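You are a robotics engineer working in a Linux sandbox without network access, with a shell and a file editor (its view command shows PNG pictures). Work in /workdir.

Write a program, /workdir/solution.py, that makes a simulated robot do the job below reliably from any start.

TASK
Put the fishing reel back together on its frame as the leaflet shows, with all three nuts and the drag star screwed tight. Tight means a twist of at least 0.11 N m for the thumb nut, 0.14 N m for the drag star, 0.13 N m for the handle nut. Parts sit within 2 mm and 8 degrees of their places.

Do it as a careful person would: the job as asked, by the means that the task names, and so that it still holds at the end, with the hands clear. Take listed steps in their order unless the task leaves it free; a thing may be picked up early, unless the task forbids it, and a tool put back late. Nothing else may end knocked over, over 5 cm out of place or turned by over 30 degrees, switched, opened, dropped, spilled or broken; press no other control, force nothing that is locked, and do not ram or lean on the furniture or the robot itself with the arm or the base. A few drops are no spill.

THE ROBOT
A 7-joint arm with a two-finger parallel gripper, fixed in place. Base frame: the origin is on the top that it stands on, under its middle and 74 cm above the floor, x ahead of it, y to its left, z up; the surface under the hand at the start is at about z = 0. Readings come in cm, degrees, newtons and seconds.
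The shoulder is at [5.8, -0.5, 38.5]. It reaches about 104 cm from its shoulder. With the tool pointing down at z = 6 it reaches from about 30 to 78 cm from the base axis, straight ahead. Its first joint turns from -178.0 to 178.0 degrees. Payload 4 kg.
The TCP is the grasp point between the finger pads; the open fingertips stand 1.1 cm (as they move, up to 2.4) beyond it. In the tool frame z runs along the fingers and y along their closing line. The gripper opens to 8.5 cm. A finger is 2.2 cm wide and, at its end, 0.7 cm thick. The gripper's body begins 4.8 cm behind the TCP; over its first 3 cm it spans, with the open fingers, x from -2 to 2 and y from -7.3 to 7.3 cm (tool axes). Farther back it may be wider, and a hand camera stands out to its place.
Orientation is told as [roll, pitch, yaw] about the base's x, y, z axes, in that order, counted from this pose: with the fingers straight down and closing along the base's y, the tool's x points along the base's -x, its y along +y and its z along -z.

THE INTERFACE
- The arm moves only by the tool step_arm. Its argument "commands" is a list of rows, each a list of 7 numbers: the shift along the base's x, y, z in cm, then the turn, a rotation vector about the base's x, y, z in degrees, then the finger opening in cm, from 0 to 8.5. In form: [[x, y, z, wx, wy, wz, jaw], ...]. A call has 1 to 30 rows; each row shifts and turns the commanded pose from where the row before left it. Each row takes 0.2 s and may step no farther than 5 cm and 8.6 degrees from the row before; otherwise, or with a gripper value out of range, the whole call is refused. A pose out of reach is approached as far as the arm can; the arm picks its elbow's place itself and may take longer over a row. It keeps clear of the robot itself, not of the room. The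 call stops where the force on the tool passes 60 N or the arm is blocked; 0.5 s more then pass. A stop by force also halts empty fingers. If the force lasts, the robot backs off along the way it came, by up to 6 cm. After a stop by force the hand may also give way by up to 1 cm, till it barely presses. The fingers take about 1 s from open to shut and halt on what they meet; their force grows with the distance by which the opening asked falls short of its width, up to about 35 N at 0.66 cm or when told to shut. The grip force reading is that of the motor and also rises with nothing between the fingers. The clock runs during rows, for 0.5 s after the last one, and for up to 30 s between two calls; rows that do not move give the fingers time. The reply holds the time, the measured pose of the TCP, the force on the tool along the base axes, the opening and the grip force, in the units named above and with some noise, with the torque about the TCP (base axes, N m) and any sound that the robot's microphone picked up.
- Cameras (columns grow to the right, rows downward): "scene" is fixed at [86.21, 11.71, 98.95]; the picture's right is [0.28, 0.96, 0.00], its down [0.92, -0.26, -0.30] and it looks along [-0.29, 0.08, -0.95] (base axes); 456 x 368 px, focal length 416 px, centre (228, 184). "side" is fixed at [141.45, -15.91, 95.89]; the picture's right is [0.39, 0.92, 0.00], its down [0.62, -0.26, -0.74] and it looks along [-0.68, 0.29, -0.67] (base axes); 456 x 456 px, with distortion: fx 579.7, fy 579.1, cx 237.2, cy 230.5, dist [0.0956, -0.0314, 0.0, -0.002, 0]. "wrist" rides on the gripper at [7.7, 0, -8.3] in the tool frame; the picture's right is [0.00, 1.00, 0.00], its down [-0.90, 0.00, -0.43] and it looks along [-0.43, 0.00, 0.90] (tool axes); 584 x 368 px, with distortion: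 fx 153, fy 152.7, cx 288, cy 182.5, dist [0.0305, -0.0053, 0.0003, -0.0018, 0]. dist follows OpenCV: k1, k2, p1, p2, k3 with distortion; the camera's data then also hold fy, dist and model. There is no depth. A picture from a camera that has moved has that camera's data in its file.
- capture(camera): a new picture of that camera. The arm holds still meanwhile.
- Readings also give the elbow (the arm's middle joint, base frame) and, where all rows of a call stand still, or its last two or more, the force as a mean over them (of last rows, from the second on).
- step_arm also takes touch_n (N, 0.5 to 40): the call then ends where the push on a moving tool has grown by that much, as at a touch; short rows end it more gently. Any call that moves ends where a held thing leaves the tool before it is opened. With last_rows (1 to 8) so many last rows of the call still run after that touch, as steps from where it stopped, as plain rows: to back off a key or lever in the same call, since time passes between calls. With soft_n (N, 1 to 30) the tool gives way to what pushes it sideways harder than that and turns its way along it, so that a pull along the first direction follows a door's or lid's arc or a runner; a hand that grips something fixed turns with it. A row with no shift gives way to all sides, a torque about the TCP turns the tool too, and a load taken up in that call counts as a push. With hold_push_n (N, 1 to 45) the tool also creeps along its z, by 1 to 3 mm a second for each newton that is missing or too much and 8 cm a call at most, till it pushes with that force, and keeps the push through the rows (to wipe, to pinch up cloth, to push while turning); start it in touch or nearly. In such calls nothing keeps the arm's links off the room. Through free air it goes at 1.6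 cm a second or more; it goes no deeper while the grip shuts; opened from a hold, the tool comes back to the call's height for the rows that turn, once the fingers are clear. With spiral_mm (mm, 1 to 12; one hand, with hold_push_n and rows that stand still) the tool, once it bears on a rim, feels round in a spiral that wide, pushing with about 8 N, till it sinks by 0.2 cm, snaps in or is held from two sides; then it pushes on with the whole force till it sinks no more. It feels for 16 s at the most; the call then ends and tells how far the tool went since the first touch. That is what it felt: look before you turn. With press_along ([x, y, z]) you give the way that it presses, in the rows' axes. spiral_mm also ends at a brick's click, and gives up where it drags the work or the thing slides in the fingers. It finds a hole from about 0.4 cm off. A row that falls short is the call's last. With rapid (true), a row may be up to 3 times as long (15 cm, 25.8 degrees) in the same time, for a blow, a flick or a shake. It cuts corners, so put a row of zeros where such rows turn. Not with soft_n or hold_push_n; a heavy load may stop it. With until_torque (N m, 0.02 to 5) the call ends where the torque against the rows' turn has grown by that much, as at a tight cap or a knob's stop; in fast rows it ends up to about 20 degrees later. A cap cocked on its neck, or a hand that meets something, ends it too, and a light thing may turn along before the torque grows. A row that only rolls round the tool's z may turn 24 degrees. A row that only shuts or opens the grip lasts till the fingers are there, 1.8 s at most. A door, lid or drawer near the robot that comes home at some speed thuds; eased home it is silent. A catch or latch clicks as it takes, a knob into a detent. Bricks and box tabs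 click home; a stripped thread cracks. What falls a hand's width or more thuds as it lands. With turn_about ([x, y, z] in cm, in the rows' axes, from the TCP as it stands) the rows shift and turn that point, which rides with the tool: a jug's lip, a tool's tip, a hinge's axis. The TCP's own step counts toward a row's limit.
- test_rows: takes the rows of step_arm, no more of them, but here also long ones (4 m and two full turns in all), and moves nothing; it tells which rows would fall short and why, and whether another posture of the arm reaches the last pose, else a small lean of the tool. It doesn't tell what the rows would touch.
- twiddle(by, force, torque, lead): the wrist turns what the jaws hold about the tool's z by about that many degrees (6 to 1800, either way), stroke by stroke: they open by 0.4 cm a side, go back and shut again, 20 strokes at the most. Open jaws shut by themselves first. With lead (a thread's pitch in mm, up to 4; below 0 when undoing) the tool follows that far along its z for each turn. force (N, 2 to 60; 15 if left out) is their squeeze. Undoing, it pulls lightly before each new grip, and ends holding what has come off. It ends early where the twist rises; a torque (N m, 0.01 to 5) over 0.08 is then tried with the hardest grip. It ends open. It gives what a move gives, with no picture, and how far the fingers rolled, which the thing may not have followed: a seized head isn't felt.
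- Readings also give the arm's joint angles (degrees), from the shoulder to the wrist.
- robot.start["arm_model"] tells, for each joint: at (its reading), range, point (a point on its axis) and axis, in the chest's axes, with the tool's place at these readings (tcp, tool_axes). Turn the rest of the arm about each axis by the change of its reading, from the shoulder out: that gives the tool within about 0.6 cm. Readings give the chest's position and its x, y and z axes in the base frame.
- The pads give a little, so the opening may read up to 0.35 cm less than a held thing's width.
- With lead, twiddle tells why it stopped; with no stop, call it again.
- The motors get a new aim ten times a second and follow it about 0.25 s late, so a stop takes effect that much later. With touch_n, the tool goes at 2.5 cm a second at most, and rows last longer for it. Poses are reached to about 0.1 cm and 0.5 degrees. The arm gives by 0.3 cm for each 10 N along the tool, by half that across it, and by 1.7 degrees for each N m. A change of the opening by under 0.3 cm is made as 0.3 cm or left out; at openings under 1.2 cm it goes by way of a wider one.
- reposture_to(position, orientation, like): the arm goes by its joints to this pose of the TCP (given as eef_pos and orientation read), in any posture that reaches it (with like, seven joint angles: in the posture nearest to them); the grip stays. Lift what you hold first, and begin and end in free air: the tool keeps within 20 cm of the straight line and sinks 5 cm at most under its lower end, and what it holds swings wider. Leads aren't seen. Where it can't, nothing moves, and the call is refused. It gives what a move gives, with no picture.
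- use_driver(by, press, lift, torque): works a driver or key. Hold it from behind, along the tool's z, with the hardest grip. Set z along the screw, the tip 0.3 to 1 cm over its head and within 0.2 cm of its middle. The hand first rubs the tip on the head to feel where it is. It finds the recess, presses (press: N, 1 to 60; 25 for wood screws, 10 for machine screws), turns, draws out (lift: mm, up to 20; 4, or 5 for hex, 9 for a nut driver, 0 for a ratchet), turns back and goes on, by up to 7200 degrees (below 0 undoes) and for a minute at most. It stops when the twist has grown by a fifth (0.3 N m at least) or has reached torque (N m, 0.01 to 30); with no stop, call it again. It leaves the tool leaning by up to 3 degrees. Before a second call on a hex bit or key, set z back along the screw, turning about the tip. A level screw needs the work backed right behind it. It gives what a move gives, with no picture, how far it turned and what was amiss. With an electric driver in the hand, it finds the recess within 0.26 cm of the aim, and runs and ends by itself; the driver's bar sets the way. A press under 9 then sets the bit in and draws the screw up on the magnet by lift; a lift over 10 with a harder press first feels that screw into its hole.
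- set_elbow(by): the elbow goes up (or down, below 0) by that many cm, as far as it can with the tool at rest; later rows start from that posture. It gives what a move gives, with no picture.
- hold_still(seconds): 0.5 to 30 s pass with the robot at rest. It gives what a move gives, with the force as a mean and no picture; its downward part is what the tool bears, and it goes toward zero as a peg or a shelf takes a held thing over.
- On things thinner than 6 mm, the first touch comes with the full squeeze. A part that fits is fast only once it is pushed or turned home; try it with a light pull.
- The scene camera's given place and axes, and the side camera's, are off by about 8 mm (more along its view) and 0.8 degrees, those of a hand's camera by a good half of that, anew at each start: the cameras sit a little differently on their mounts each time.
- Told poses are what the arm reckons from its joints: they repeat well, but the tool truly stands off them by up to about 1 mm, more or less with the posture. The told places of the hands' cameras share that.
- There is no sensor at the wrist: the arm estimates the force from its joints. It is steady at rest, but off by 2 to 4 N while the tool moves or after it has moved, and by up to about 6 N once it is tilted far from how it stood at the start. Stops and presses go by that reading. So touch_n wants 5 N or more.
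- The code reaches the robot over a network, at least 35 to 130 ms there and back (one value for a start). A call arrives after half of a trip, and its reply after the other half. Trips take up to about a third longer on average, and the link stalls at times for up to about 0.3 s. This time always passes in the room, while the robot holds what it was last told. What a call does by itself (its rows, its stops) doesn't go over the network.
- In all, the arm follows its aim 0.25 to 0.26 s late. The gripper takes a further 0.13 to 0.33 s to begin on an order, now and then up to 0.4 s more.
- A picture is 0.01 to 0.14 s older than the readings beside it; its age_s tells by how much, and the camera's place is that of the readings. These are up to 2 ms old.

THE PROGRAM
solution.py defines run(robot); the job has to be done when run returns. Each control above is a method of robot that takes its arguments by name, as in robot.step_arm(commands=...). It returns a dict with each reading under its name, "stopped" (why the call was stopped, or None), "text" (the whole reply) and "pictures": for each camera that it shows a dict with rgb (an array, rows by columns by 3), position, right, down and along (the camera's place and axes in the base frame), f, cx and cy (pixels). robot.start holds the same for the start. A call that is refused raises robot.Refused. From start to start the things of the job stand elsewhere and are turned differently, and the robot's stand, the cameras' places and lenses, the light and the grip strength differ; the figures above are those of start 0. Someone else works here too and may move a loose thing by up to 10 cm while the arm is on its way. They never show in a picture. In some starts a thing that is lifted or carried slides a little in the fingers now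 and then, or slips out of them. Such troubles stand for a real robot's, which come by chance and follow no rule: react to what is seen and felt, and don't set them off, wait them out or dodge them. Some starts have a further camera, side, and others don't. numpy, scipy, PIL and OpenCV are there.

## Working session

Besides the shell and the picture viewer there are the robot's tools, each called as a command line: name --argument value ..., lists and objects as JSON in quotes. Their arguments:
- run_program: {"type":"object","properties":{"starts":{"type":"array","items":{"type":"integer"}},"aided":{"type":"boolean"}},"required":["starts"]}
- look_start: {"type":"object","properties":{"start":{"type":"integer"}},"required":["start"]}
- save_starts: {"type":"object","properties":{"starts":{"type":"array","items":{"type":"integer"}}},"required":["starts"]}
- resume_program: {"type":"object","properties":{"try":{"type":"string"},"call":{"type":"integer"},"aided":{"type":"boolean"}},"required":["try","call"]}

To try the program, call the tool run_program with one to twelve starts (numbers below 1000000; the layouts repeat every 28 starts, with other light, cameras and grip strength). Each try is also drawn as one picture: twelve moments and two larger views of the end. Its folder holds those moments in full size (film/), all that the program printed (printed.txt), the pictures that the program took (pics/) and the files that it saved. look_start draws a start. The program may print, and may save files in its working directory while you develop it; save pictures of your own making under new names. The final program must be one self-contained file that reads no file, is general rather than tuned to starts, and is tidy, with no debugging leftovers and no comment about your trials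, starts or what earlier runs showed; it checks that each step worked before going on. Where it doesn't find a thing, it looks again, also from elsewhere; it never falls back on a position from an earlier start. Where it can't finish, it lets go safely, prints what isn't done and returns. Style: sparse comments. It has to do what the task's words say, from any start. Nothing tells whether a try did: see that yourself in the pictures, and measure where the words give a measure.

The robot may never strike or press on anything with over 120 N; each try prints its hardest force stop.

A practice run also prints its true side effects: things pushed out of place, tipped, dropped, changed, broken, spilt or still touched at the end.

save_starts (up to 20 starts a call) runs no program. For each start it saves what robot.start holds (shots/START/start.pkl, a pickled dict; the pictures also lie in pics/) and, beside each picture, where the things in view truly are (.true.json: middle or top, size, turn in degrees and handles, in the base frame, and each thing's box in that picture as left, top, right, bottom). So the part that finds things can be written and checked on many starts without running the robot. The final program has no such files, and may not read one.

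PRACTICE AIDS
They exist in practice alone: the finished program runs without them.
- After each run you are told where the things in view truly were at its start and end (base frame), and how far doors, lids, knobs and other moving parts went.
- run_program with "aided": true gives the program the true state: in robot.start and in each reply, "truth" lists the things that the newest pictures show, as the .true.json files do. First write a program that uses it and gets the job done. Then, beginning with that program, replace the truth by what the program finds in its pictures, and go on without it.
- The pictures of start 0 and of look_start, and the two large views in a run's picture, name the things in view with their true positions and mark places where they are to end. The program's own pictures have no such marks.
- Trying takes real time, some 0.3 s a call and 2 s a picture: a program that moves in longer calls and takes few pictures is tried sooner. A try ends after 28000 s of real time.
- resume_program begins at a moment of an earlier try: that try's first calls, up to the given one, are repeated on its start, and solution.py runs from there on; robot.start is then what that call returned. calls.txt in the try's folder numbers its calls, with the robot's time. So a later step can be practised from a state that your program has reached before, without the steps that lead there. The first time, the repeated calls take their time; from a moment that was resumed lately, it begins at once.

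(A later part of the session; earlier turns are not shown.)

View /workdir/pics/m.png

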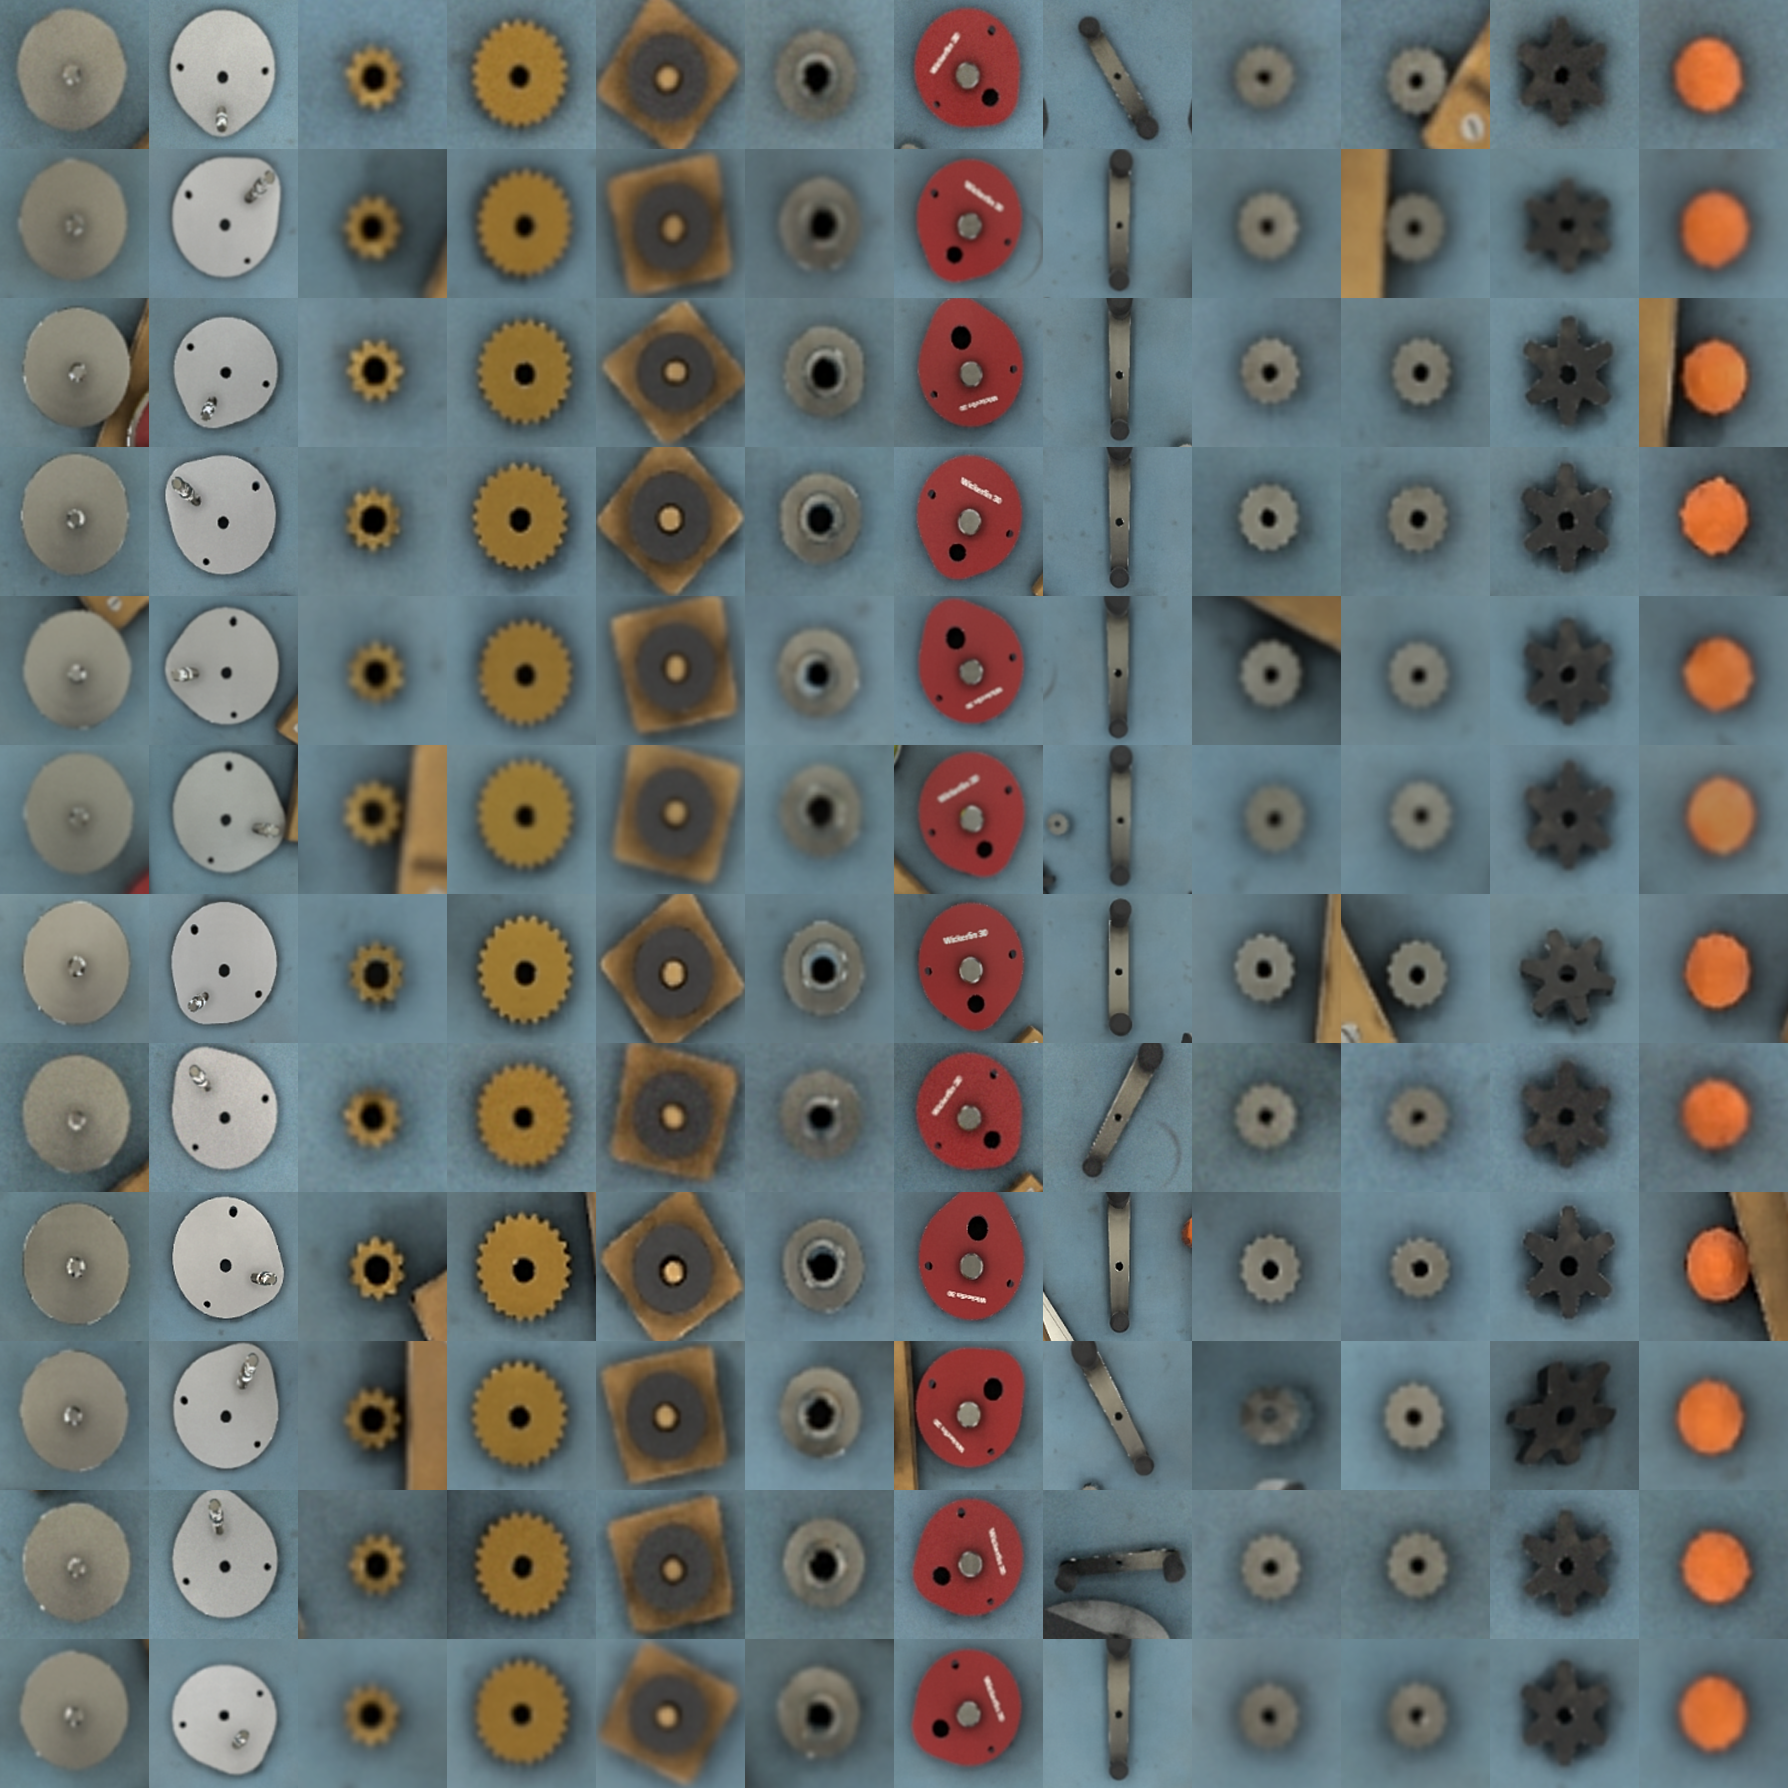

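```bash
cd /workdir; ls; ls src dev; wc -l src/*.py; cat dev/build.sh; cat src/a_base.py src/b_parts.py
```

```text
__pycache__
dev
pics
runs
shots
solution.py
src
start0
dev:
__pycache__
ba1.py
build.sh
devtail.py
exp_asm.py
frames.pkl
g1.py
g2.py
layouts.pkl
leaf.py
load.py
m19.npy
m_data.py
v.py
vis.py
xlib.py

src:
a_base.py
b_parts.py
c_arm.py
d_view.py
e_fit.py
g_job.py
   94 src/a_base.py
  124 src/b_parts.py
  219 src/c_arm.py
   89 src/d_view.py
  148 src/e_fit.py
  117 src/g_job.py
  791 total
#!/bin/bash
# build.sh MAIN : development build
cd /workdir; cat src/[a-y]_*.py | sed 's/^def run(robot)/def real_run(robot)/' > solution.py; cat dev/devtail.py dev/$1 >> solution.py; python -m py_compile solution.py
"""Reassembles the fishing reel. Lengths are in cm and angles in degrees; poses are 4x4 matrices."""
import itertools
from dataclasses import dataclass

import cv2
import numpy as np
from scipy.optimize import least_squares
from scipy.spatial.transform import Rotation

UP = np.array([0., 0., 1.])
TOOL_DOWN = np.diag([-1., 1., -1.])


class Trouble(Exception):
    """A step did not work out."""


# ---------------------------------------------------------------- geometry

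def spin(vector):
    return cv2.Rodrigues(np.radians(np.asarray(vector, float)))[0]


def spin_of(axes):
    return Rotation.from_matrix(axes).as_rotvec(degrees=True)


def rz(angle):
    return spin([0, 0, angle])


def ry(angle):
    return spin([0, angle, 0])


def wrap(angle, period=360):
    return (angle + period / 2) % period - period / 2


def heading(vector):
    return np.degrees(np.arctan2(vector[1], vector[0]))


def pose(place=(0, 0, 0), axes=np.eye(3)):
    result = np.eye(4)
    result[:3, :3], result[:3, 3] = axes, place
    return result


def flat(x, y, yaw=0., z=0.):
    return pose((x, y, z), rz(yaw))


def shifted(where, by):
    return pose(by) @ where


def raised(where, by):
    return shifted(where, by * UP)


def apply(where, points):
    return np.asarray(points, float) @ where[:3, :3].T + where[:3, 3]


def inverse(where):
    return pose(-where[:3, 3] @ where[:3, :3], where[:3, :3].T)


def apart(a, b):
    return np.linalg.norm(a[:2, 3] - b[:2, 3])


def pointing(side, tilt=0.):
    """Tool axes with the camera toward the heading side and the fingers swung that way by tilt."""
    return rz(side + 180) @ ry(tilt) @ TOOL_DOWN


def circle(radius, x=0., y=0., corners=24):
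    angles = np.linspace(0, 2 * np.pi, corners, endpoint=False)
    return np.c_[x + radius * np.cos(angles), y + radius * np.sin(angles)]


def rectangle(length, width, x=0., y=0.):
    return np.array([[1, 1], [-1, 1], [-1, -1], [1, -1]]) * [length / 2, width / 2] + [x, y]


def hull(*outlines):
    return cv2.convexHull(np.vstack(outlines).astype('f4'))[:, 0].astype(float)


def level(outline, z):
    return np.c_[outline, np.full(len(outline), z)]

# ---------------------------------------------------------------- the things

# Colours are given as multiples of the table's colour.
TABLE = (1., 1., 1.)
STEEL = (1.5, 1.22, 1.1)
CHROME = (.95, .79, .69)
DARK = (.53, .43, .39)
BLACK = (.38, .32, .3)
HOLE = (.33, .29, .26)
BRASS = (1.5, .97, .42)
WOOD = (1.45, .92, .53)
RED = (1.1, .39, .35)
ORANGE = (1.9, .82, .42)
LINE = (1.25, 1.1, .33)
PAPER = (1.75, 1.4, 1.17)


@dataclass
class Solid:
    """A convex prism; a hole is a solid of which only the ends show."""
    outline: np.ndarray
    bottom: float
    top: float
    colour: tuple
    hole: bool = False


def rod(radius, bottom, top, colour, x=0., y=0.):
    return Solid(circle(radius, x, y), bottom, top, colour)


def bore(radius, bottom, top, x=0., y=0.):
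    return Solid(circle(radius, x, y, 16), bottom, top, HOLE, True)


@dataclass
class Grip:
    """Where the fingertips go, in the part's axes; period is that of the closing line's heading."""
    place: tuple
    width: float
    period: float = 0.


@dataclass(eq=False)
class Kind:
    name: str
    solids: list
    face: float
    grip: Grip = None
    symmetry: float = 0.

    def __post_init__(self):
        self.cloud = np.vstack([surface_points(s) for s in self.solids if not s.hole])
        self.radius = np.hypot(self.cloud[:, 0], self.cloud[:, 1]).max()
        self.height = self.cloud[:, 2].max()
        self.colours = list(dict.fromkeys(s.colour for s in self.solids))
        self.palette = np.array([TABLE] + [np.multiply(c, light) for c in self.colours for light in (1, .75)])
        self.ends = np.vstack([level(s.outline, z) for s in self.solids for z in (s.bottom, s.top)])


def surface_points(solid, spacing=.5):
    closed = np.vstack([solid.outline, solid.outline[:1]])
    run = np.r_[0, np.cumsum(np.linalg.norm(np.diff(closed, axis=0), axis=1))]
    stations = np.linspace(0, run[-1], max(8, int(run[-1] / spacing)), endpoint=False)
    rim = np.c_[np.interp(stations, run, closed[:, 0]), np.interp(stations, run, closed[:, 1])]
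    heights = np.linspace(solid.bottom, solid.top, 2 + int((solid.top - solid.bottom) / (3 * spacing)))
    inner = (rim[::2] + rim.mean(0)) / 2
    return np.vstack([level(rim, z) for z in heights] + [level(inner, solid.top)])


STUDS = [(-3.55, .62), (3.55, .62)]
SHAFT = (0., -2.8)
SCREWS = [(x, y, 2.05) for x in (-6.8, 6.8) for y in (-4.5, 4.5)]
EGG = hull(circle(4.4, corners=48), circle(2.4, *SHAFT, corners=32))
LOBES = [hull(circle(.56, *at * 1.05, corners=12), circle(.34, *at * 1.98, corners=12)) for at in circle(1, corners=6)]

FRAME = Kind('frame', [
    Solid(rectangle(16, 11.4), 0, 2, WOOD), *[rod(.42, 2, 2.05, STEEL, x, y) for x, y, _ in SCREWS],
    rod(4.5, 2, 2.6, CHROME), rod(4.05, 2.6, 2.61, RED), rod(1.15, 2.6, 3.2, BRASS), bore(.45, 2.6, 3.2),
    *[Solid(rectangle(1.7, 2, x), 2, 3.4, BLACK) for x in (-5.3, 5.3)],
    *[rod(.42, 3.4, 3.5, STEEL, x) for x in (-5.43, 5.43)],
    Solid(rectangle(2.5, .5, 0, 3.75), 4.4, 6.6, STEEL), Solid(rectangle(6.5, .4, 0, 4.65), 4.8, 6.2, STEEL),
    *[rod(.3, 2.6, 8.4, CHROME, x, y) for x, y in [(-1.25, 3.5), (1.25, 3.5), (-2.1, -3.05), (2.1, -3.05)]],
    *[rod(.4, 2.6, 8.4, CHROME, *at) for at in STUDS], *[rod(.22, 8.4, 13, STEEL, *at) for at in STUDS]],
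    2.2, symmetry=180)
SPOOL = Kind('line spool', [
    rod(.4, 0, .9, CHROME), rod(2.9, .9, 1.1, STEEL), rod(2.6, 1.1, 5.35, LINE), rod(2.9, 5.35, 5.55, STEEL),
    rod(.4, 5.55, 8.1, CHROME)], 5.55, Grip((0, 0, 6.1), .78))
PLATE = Kind('bridge plate', [
    Solid(EGG, 0, .5, STEEL), bore(.42, 0, .5), *[bore(.28, 0, .5, *at) for at in STUDS],
    rod(.4, .5, 4.7, CHROME, *SHAFT), rod(.3, 4.7, 7.3, CHROME, *SHAFT)], .5, Grip((*SHAFT, 1.2), .8), 360)
PINION = Kind('pinion', [rod(.8, 0, 1.4, BRASS), bore(.42, 0, 1.4)], 1.4, Grip((0, 0, .2), 1.52))
GEAR = Kind('main gear', [rod(1.8, 0, 1, BRASS), bore(.42, 0, 1)], 1., Grip((0, 0, .15), 3.45))
WASHER = Kind('drag washer', [rod(1.4, 0, .3, DARK), bore(.42, 0, .3)], .3, Grip((0, 0, -.3), 2.8))
SLEEVE = Kind('drag sleeve', [rod(1.4, 0, .3, CHROME), rod(.65, .3, 2.8, STEEL), bore(.42, 0, 2.8)],
              .3, Grip((0, 0, .8), 1.29))
COVER = Kind('side cover', [
    Solid(EGG, 0, 2.4, RED), bore(.72, 0, 2.4, *SHAFT), *[bore(.28, 0, 2.4, *at) for at in STUDS],
    rod(.9, 2.4, 3.7, STEEL)], 2.4, Grip((0, 0, 2.6), 1.8), 360)
THUMB_NUT = Kind('thumb nut', [rod(.9, 0, 1.5, STEEL), bore(.24, 0, 1.5)], 1.5, Grip((0, 0, .3), 1.74))
STAR = Kind('drag star', [rod(1.3, 0, .9, DARK), *[Solid(lobe, 0, .9, DARK) for lobe in LOBES], bore(.4, 0, .9)],
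            .9, Grip((0, 0, .15), 4.18, 60), 60)
HANDLE = Kind('paddle handle', [
    Solid(hull(circle(.9, -4.85), circle(.9, 4.85)), 0, .45, STEEL), bore(.33, 0, .45),
    *[rod(.85, .45, 3.1, BLACK, x) for x in (-4.85, 4.85)]], .8, Grip((0, 0, .08), 1.78, 180), 180)
HANDLE_NUT = Kind('handle nut', [rod(1.05, 0, 1.8, ORANGE)], 1.8, Grip((0, 0, .4), 2.07))
BLOCK = Kind('spool block', [Solid(rectangle(7, 7), 0, 1.4, WOOD), bore(.5, 0, 1.4)], 1.4, symmetry=90)
PEG = Kind('washer peg', [Solid(rectangle(4, 4), 0, .8, WOOD), rod(.8, .8, 1.5, WOOD), rod(.35, 1.5, 2.1, WOOD)],
           .8, symmetry=90)
SCREW = Kind('screw head', [rod(.42, -.05, 0, STEEL)], 0.)
BUSHING = Kind('bushing', [rod(1.15, -.6, 0, BRASS), bore(.45, -.6, 0)], 0.)
MARKS = [(SCREW, at) for at in SCREWS] + [(SCREW, (x, 0, 3.5)) for x in (-5.43, 5.43)] + [(BUSHING, (0, 0, 3.2))]


def sheet_points(across, up):
    """Points of the leaflet's sloping sheet, in its own axes."""
    across, up = np.broadcast_arrays(across, up)
    return np.stack([across, up * .47 - 9.65, up * .883], -1).reshape(-1, 3)


LEAFLET = np.vstack([sheet_points(np.linspace(-21, 21, 29)[:, None], np.linspace(0, 30, 21)),
                     [(x, y, z) for x in (-21, 21) for z in range(0, 27, 2)
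                      for y in np.linspace(z * .53 - 9.65, 9.65 - z * .2, 8)]])
```

```bash
cd /workdir; cat src/c_arm.py src/d_view.py
```

```text
# ---------------------------------------------------------------- the arm

CAMERA = np.array([7.7, 0., -8.3])
HIGHEST_SWING = 78      # beyond this turn of the first joint the upper arm nears the stand's pole
STAND = np.vstack([
    surface_points(Solid(rectangle(21, 34.5, 1.5, 4.75), 7, 10, DARK), 1.),
    [(x, y, z) for x in np.arange(-3, 12, 1.5) for y in np.arange(-12, 22, 1.5) for z in (7, 10)],
    *[surface_points(solid, 1.) for solid in
      (rod(11, 0, 7, DARK), rod(4.8, 10, 30, DARK, 6), rod(3.2, 10, 70, DARK, -5.5, 17.5))]])


def fingertip(opening):
    """How far the fingertips stand beyond the TCP."""
    return np.sqrt(5.75 ** 2 - (opening / 2 - .55) ** 2) - 3.3


def hand_boxes(opening):
    """The hand as boxes in tool axes, each a low and a high corner; the two pads come first."""
    tip, half = fingertip(opening), opening / 2
    pad = np.array([(-1.1, half, tip - 3.75), (1.1, half + .75, tip)])
    link = np.array([(-1.8, half + .1, tip - 7.2), (1.8, half + 3.2, tip - 3.7)])
    return np.array([
        pad, np.sort(pad * [1, -1, 1], 0), link, np.sort(link * [1, -1, 1], 0),
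        [(-2, -7.3, -9), (2, 7.3, -4.8)], [(-4.4, -4.4, -31), (4.4, 4.4, -7.8)],
        [(-6.2, -2.2, -12), (10, 2.2, -7.4)], [(0, -4.8, -17), (8.5, 4.8, -12)]])


def corners(box):
    return np.array(list(itertools.product(*np.transpose(box))))


def segment_gap(points, a, b):
    share = np.clip((points - a) @ (b - a) / np.dot(b - a, b - a), 0, 1)
    return np.linalg.norm(points - a - share[:, None] * (b - a), axis=1).min()


class Arm:
    def __init__(self, robot):
        self.robot = robot
        model = robot.start['arm_model']
        points = np.array(model['point']) + robot.start['chest position']
        tcp = np.array(model['tcp']) + robot.start['chest position']
        self.shoulder = np.r_[points[0, :2], points[1, 2]]
        self.links = np.linalg.norm(np.diff([points[1], points[3], points[5], tcp], axis=0), axis=1)
        self.limits = np.array(model['range'], float) + [4, -4]
        self.obstacles = STAND
        self.floor = 0.
        self.load = None
        self.note(robot.start)
        self.aim, self.jaw = self.tool, min(self.width, 8.5)

    def note(self, reply):
        self.reply = reply
        axes = Rotation.from_euler('xyz', reply['orientation'], degrees=True).as_matrix() @ TOOL_DOWN
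        self.tool = pose(reply['eef_pos'], axes)
        self.joints = np.array(reply['joint angles'], float)
        self.width = reply['gripper_width']
        return reply

    def bearing(self, place):
        return heading(place[:2] - self.shoulder[:2])

    def distance(self, place):
        return np.linalg.norm(place[:2] - self.shoulder[:2])

    def skeleton(self, joints):
        """The elbow, the wrist and the tool's pose at these joint angles."""
        upper = rz(joints[0]) @ ry(joints[1])
        fore = upper @ rz(-joints[2]) @ ry(joints[3])
        axes = fore @ rz(-joints[4]) @ ry(joints[5]) @ rz(180 - joints[6])
        elbow = self.shoulder + self.links[0] * upper[:, 2]
        wrist = elbow + self.links[1] * fore[:, 2]
        return elbow, wrist, pose(wrist + self.links[2] * axes[:, 2], axes)

    def solve(self, goal, strict=True):
        """Joint angles for a tool pose, the elbow as high as the pole allows; None if out of reach."""
        upper_arm, forearm, hand = self.links
        span = goal[:3, 3] - hand * goal[:3, 2] - self.shoulder
        length = np.linalg.norm(span)
        if not 26 < length < upper_arm + forearm - .7:
            return None
        along = span / length
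        above = UP - along[2] * along
        above /= np.linalg.norm(above)
        lean = np.arccos((upper_arm ** 2 + length ** 2 - forearm ** 2) / (2 * upper_arm * length))
        for swivel in range(0, 75, 4):
            arm = np.cos(lean) * along + np.sin(lean) * spin(along * swivel) @ above
            first = heading(span) + wrap(heading(arm) - heading(span), 180)
            if first <= HIGHEST_SWING:
                break
        second = np.degrees(np.arctan2(arm @ rz(first)[:, 0], arm[2]))
        upper = rz(first) @ ry(second)
        fore = (span - upper_arm * arm) @ upper / forearm
        third, fourth = -heading(fore), np.degrees(np.arccos(np.clip(fore[2], -1, 1)))
        rest = (upper @ rz(-third) @ ry(fourth)).T @ goal[:3, :3]
        fifth = -wrap(heading(rest[:, 2]), 180)
        rest = rz(fifth) @ rest
        sixth = np.degrees(np.arctan2(rest[0, 2], rest[2, 2]))
        seventh = wrap(180 - heading((ry(-sixth) @ rest)[:, 0]))
        joints = np.array([first, second, third, fourth, fifth, sixth, seventh])
        fits = (joints > self.limits[:, 0]).all() and (joints < self.limits[:, 1]).all()
        fits = fits and first <= HIGHEST_SWING and (abs(sixth) > 10 or abs(fifth) < 20)
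        return joints if fits or not strict else None

    def clearance(self, tool, opening=None, load=None, obstacles=None, elbow=None):
        """The least gap between the obstacles and the hand, the box of what it holds and the forearm."""
        boxes = hand_boxes(self.jaw if opening is None else opening)
        points = self.obstacles if obstacles is None else obstacles
        lowest = tool[2, 3] + np.minimum(boxes[:, 0] * tool[2, :3], boxes[:, 1] * tool[2, :3]).sum(1)
        gap = min(lowest[2:].min(), lowest.min() - self.floor if self.floor else 9.)
        if load is not None:
            boxes = np.vstack([boxes, [load]])
        local = (points - tool[:3, 3]) @ tool[:3, :3]
        local = local[(abs(local[:, :2]) < 16).all(1) & (local[:, 2] < 16), None]
        if len(local):
            outside = np.maximum(boxes[:, 0] - local, local - boxes[:, 1])
            gaps = np.linalg.norm(np.maximum(outside, 0), axis=2) + np.minimum(outside.max(2), 0)
            gap = min(gap, gaps.min())
        if elbow is not None:
            wrist = tool[:3, 3] - self.links[2] * tool[:3, 2]
            gap = min(gap, segment_gap(points, wrist, elbow) - 6, wrist[2] - 6)
        return gap

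    def free(self, tool, margin, strict=True, **hand):
        joints = self.solve(tool, strict)
        return joints is not None and self.clearance(tool, elbow=self.skeleton(joints)[0], **hand) >= margin

    def rows(self, start, goal, pace):
        shift, turn = goal[:3, 3] - start[:3, 3], spin_of(goal[:3, :3] @ start[:3, :3].T)
        count = max(1, int(np.ceil(max(np.linalg.norm(shift) / pace, np.linalg.norm(turn) / 8))))
        return [[*map(float, np.r_[shift, turn] / count), float(self.jaw)] for _ in range(count)]

    def send(self, rows, goal, **options):
        """Runs the rows and tells whether they came to their end."""
        for first in range(0, len(rows), 30):
            if self.note(self.robot.step_arm(commands=rows[first:first + 30], **options))['stopped']:
                self.aim = self.tool
                return False
        self.aim = goal
        return True

    def move(self, goal, pace=4., **options):
        return self.send(self.rows(self.aim, goal, pace), goal, **options)

    def settle(self, goal, pace=2.):
        """Moves to the goal and takes out what the readings still differ by."""
        self.move(goal, pace)
        for _ in range(3):
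            miss = goal[:3, 3] - self.tool[:3, 3]
            if np.linalg.norm(miss[:2]) < .035 and abs(miss[2]) < .08:
                break
            self.aim = shifted(goal, -miss)
            self.move(goal)

    def grip(self, opening):
        self.jaw = float(np.clip(opening, 0, 8.5))
        self.note(self.robot.step_arm(commands=[[0, 0, 0, 0, 0, 0, self.jaw]]))
        return self.width

    def sweep(self, start, end):
        count = int(abs(end - start).max() / 3) + 2
        return [self.skeleton(start + share * (end - start)) for share in np.linspace(0, 1, count)]

    def exits(self, tool, joints, hand):
        """Poses straight above or behind this one that it reaches unhindered, with their joint angles."""
        found, margin = [(0, tool, joints)], min(self.clearance(tool, **hand) - .3, .5)
        for way in [UP] + [-tool[:3, 2]] * int(tool[2, 2] > -.99):
            for length in range(1, 33):
                spot = shifted(tool, way * length)
                if not self.free(spot, margin, strict=False, **hand):
                    break
                if length % 3 == 0:
                    found.append((length, spot, joints + wrap(self.solve(spot, False) - joints)))
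        return [f for f in found if self.clearance(f[1], **hand) >= 1.5]

    def route(self, goal, hand):
        """How far and where to go straight out, and the postures to swing through from there."""
        ways = itertools.product(self.exits(self.aim, self.joints, hand), self.exits(goal, self.solve(goal), hand))
        ways = sorted(ways, key=lambda pair: pair[0][0] + pair[1][0])
        for detour in (False, True):
            for (length, out, start), (_, into, end) in ways:
                legs = [(into, end)]
                if detour:
                    bearing = (self.bearing(out[:3, 3]) + self.bearing(into[:3, 3])) / 2
                    via = pose(self.shoulder + rz(bearing) @ (45, 0, 0), pointing(bearing))
                    legs.insert(0, (via, self.solve(via)))
                postures = [start] + [joints for _, joints in legs]
                if all(self.clearance(tool, elbow=elbow, **hand) >= 1.5
                       for a, b in zip(postures, postures[1:]) for elbow, _, tool in self.sweep(a, b)):
                    return length, out, legs
        raise Trouble('no clear way for the arm')

    def swing(self, goal, joints):
        """Goes by the joints to a posture."""
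        angles = Rotation.from_matrix(goal[:3, :3] @ TOOL_DOWN).as_euler('xyz', degrees=True)
        try:
            self.note(self.robot.reposture_to(position=goal[:3, 3].tolist(), orientation=angles.tolist(),
                                              like=joints.tolist()))
            self.aim = self.tool if self.reply['stopped'] else goal
        except self.robot.Refused:
            path = [self.aim] + [tool for _, _, tool in self.sweep(self.joints, joints)[2:-1:2]]
            self.send([row for a, b in zip(path, path[1:] + [goal]) for row in self.rows(a, b, 4.5)], goal)
            if abs(self.joints[2] - joints[2]) > 20:
                self.note(self.robot.set_elbow(by=20))
        if np.linalg.norm(self.tool[:3, 3] - goal[:3, 3]) > 1:
            raise Trouble('the arm fell short of its goal')

    def travel(self, goal):
        """Goes through free air to a pose, round what is known to be in the way."""
        for _ in range(4):
            length, out, legs = self.route(goal, dict(opening=min(self.width, 8.5), load=self.load))
            if not length:
                break
            self.move(out)
        for spot, joints in legs:
            self.swing(spot, joints)
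        if not np.allclose(goal, self.aim) and not self.move(goal):
            raise Trouble('the arm met something on its way')

# ---------------------------------------------------------------- pictures

def table_colour(rgb):
    r, g, b = (rgb[::2, ::2].reshape(-1, 3) + 1.).T
    blue = (b > 1.13 * r) & (g > 1.05 * r) & (b > .95 * g) & (b > 60)
    return np.median(np.c_[r, g, b][blue] if blue.sum() > 200 else np.c_[r, g, b], 0)


def shades(colour):
    """Lightness, warmth and greenness, all zero on the table."""
    r, g, b = np.moveaxis(np.log(np.maximum(colour, 0) + .03) - .03, -1, 0)
    return np.stack([(r + g + b) / 3, r - b, g - (r + b) / 2], -1)


def likeness(shade, colour, spread):
    return np.exp(-.5 * (((shade - shades(np.array(colour))) / spread) ** 2).sum(-1)).astype('f4')


class View:
    """A picture with its camera; mount corrects the told place and turn, in the camera's own axes."""

    def __init__(self, picture, mount=np.zeros(6), lens=None, opening=8.5):
        self.colour = (picture['rgb'] / table_colour(picture['rgb'])).astype('f4')
        self.focal = np.array([picture['f'], picture.get('fy', picture['f'])])
        self.centre = np.array([picture['cx'], picture['cy']])
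        self.lens = np.r_[picture.get('dist', ()), np.zeros(5)][:5]
        axes = Rotation.from_matrix(np.transpose([picture['right'], picture['down'], picture['along']]))
        self.told = pose(picture['position'], axes.as_matrix())
        self.tool, self.opening = None if lens is None else self.told @ inverse(lens), opening
        self.correct(mount)
        self.clear = self.unhidden()

    def correct(self, mount):
        self.camera = self.told @ pose(mount[:3], spin(mount[3:]))
        self.place = self.camera[:3, 3]
        return self

    def project(self, points):
        local = (np.asarray(points, float) - self.place) @ self.camera[:3, :3]
        x, y = np.moveaxis(np.clip(local[..., :2] / np.maximum(local[..., 2:], 1e-3), -9, 9), -1, 0)
        k1, k2, p1, p2, k3 = self.lens
        r2 = np.minimum(x * x + y * y, 6.)
        gain = 1 + r2 * (k1 + r2 * (k2 + r2 * k3))
        bent = [x * gain + 2 * p1 * x * y + p2 * (r2 + 2 * x * x), y * gain + p1 * (r2 + 2 * y * y) + 2 * p2 * x * y]
        return np.stack(bent, -1) * self.focal + self.centre

    def sample(self, image, points):
        pixels = self.project(points).astype('f4')
        return cv2.remap(image, pixels[..., 0], pixels[..., 1], cv2.INTER_LINEAR)

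    def scale(self, point):
        """Pixels to a centimetre at that point."""
        return self.focal[0] / max((point - self.place) @ self.camera[:3, 2], 1.)

    def cover(self, mask, points, value=0):
        cv2.fillConvexPoly(mask, cv2.convexHull(self.project(points).round().astype('i4')), value)

    def unhidden(self, border=3):
        """One where the hand is not in the way."""
        mask = np.ones(self.colour.shape[:2], 'f4')
        if self.tool is not None:
            for box in hand_boxes(self.opening)[:5]:
                self.cover(mask, apply(self.tool, corners(box)))
        return cv2.erode(mask, np.ones((2 * border + 1,) * 2, 'u1'))


def grid(middle, half, step, z):
    steps = np.arange(-round(half / step), round(half / step) + 1) * step
    x, y = np.meshgrid(middle[0] + steps, middle[1] + steps)
    return np.dstack([x, y, np.full_like(x, z)])


def spot_frame(view, middle, half):
    """The likeliest place of the frame, a red disc on a wooden board on the table, and its score."""
    places = grid(middle, half, .5, FRAME.face)
    shade = shades(view.sample(view.colour, places))
    wood, red = likeness(shade, WOOD, (.5, .25, .1)), likeness(shade, RED, (.5, .35, .2))
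    table = likeness(shade, TABLE, (.55, .12, .06))
    best = 0., None
    for yaw in range(0, 180, 6):
        x, y, _ = np.moveaxis(grid((0, 0), 11, .5, 0) @ rz(yaw), -1, 0)
        radius, beyond = np.hypot(x, y), np.maximum(abs(x) - 8, abs(y) - 5.7)
        zones = [(wood, (beyond < -.4) & (radius > 5)), (red, (radius < 3.8) & (radius > 1.3)),
                 (table, (beyond > .6) & (beyond < 2))]
        score = np.prod([cv2.filter2D(image, -1, (zone / zone.sum()).astype('f4')) for image, zone in zones], 0)
        if score.max() > best[0]:
            best = score.max(), flat(*places.reshape(-1, 3)[score.argmax(), :2], yaw)
    return best
```

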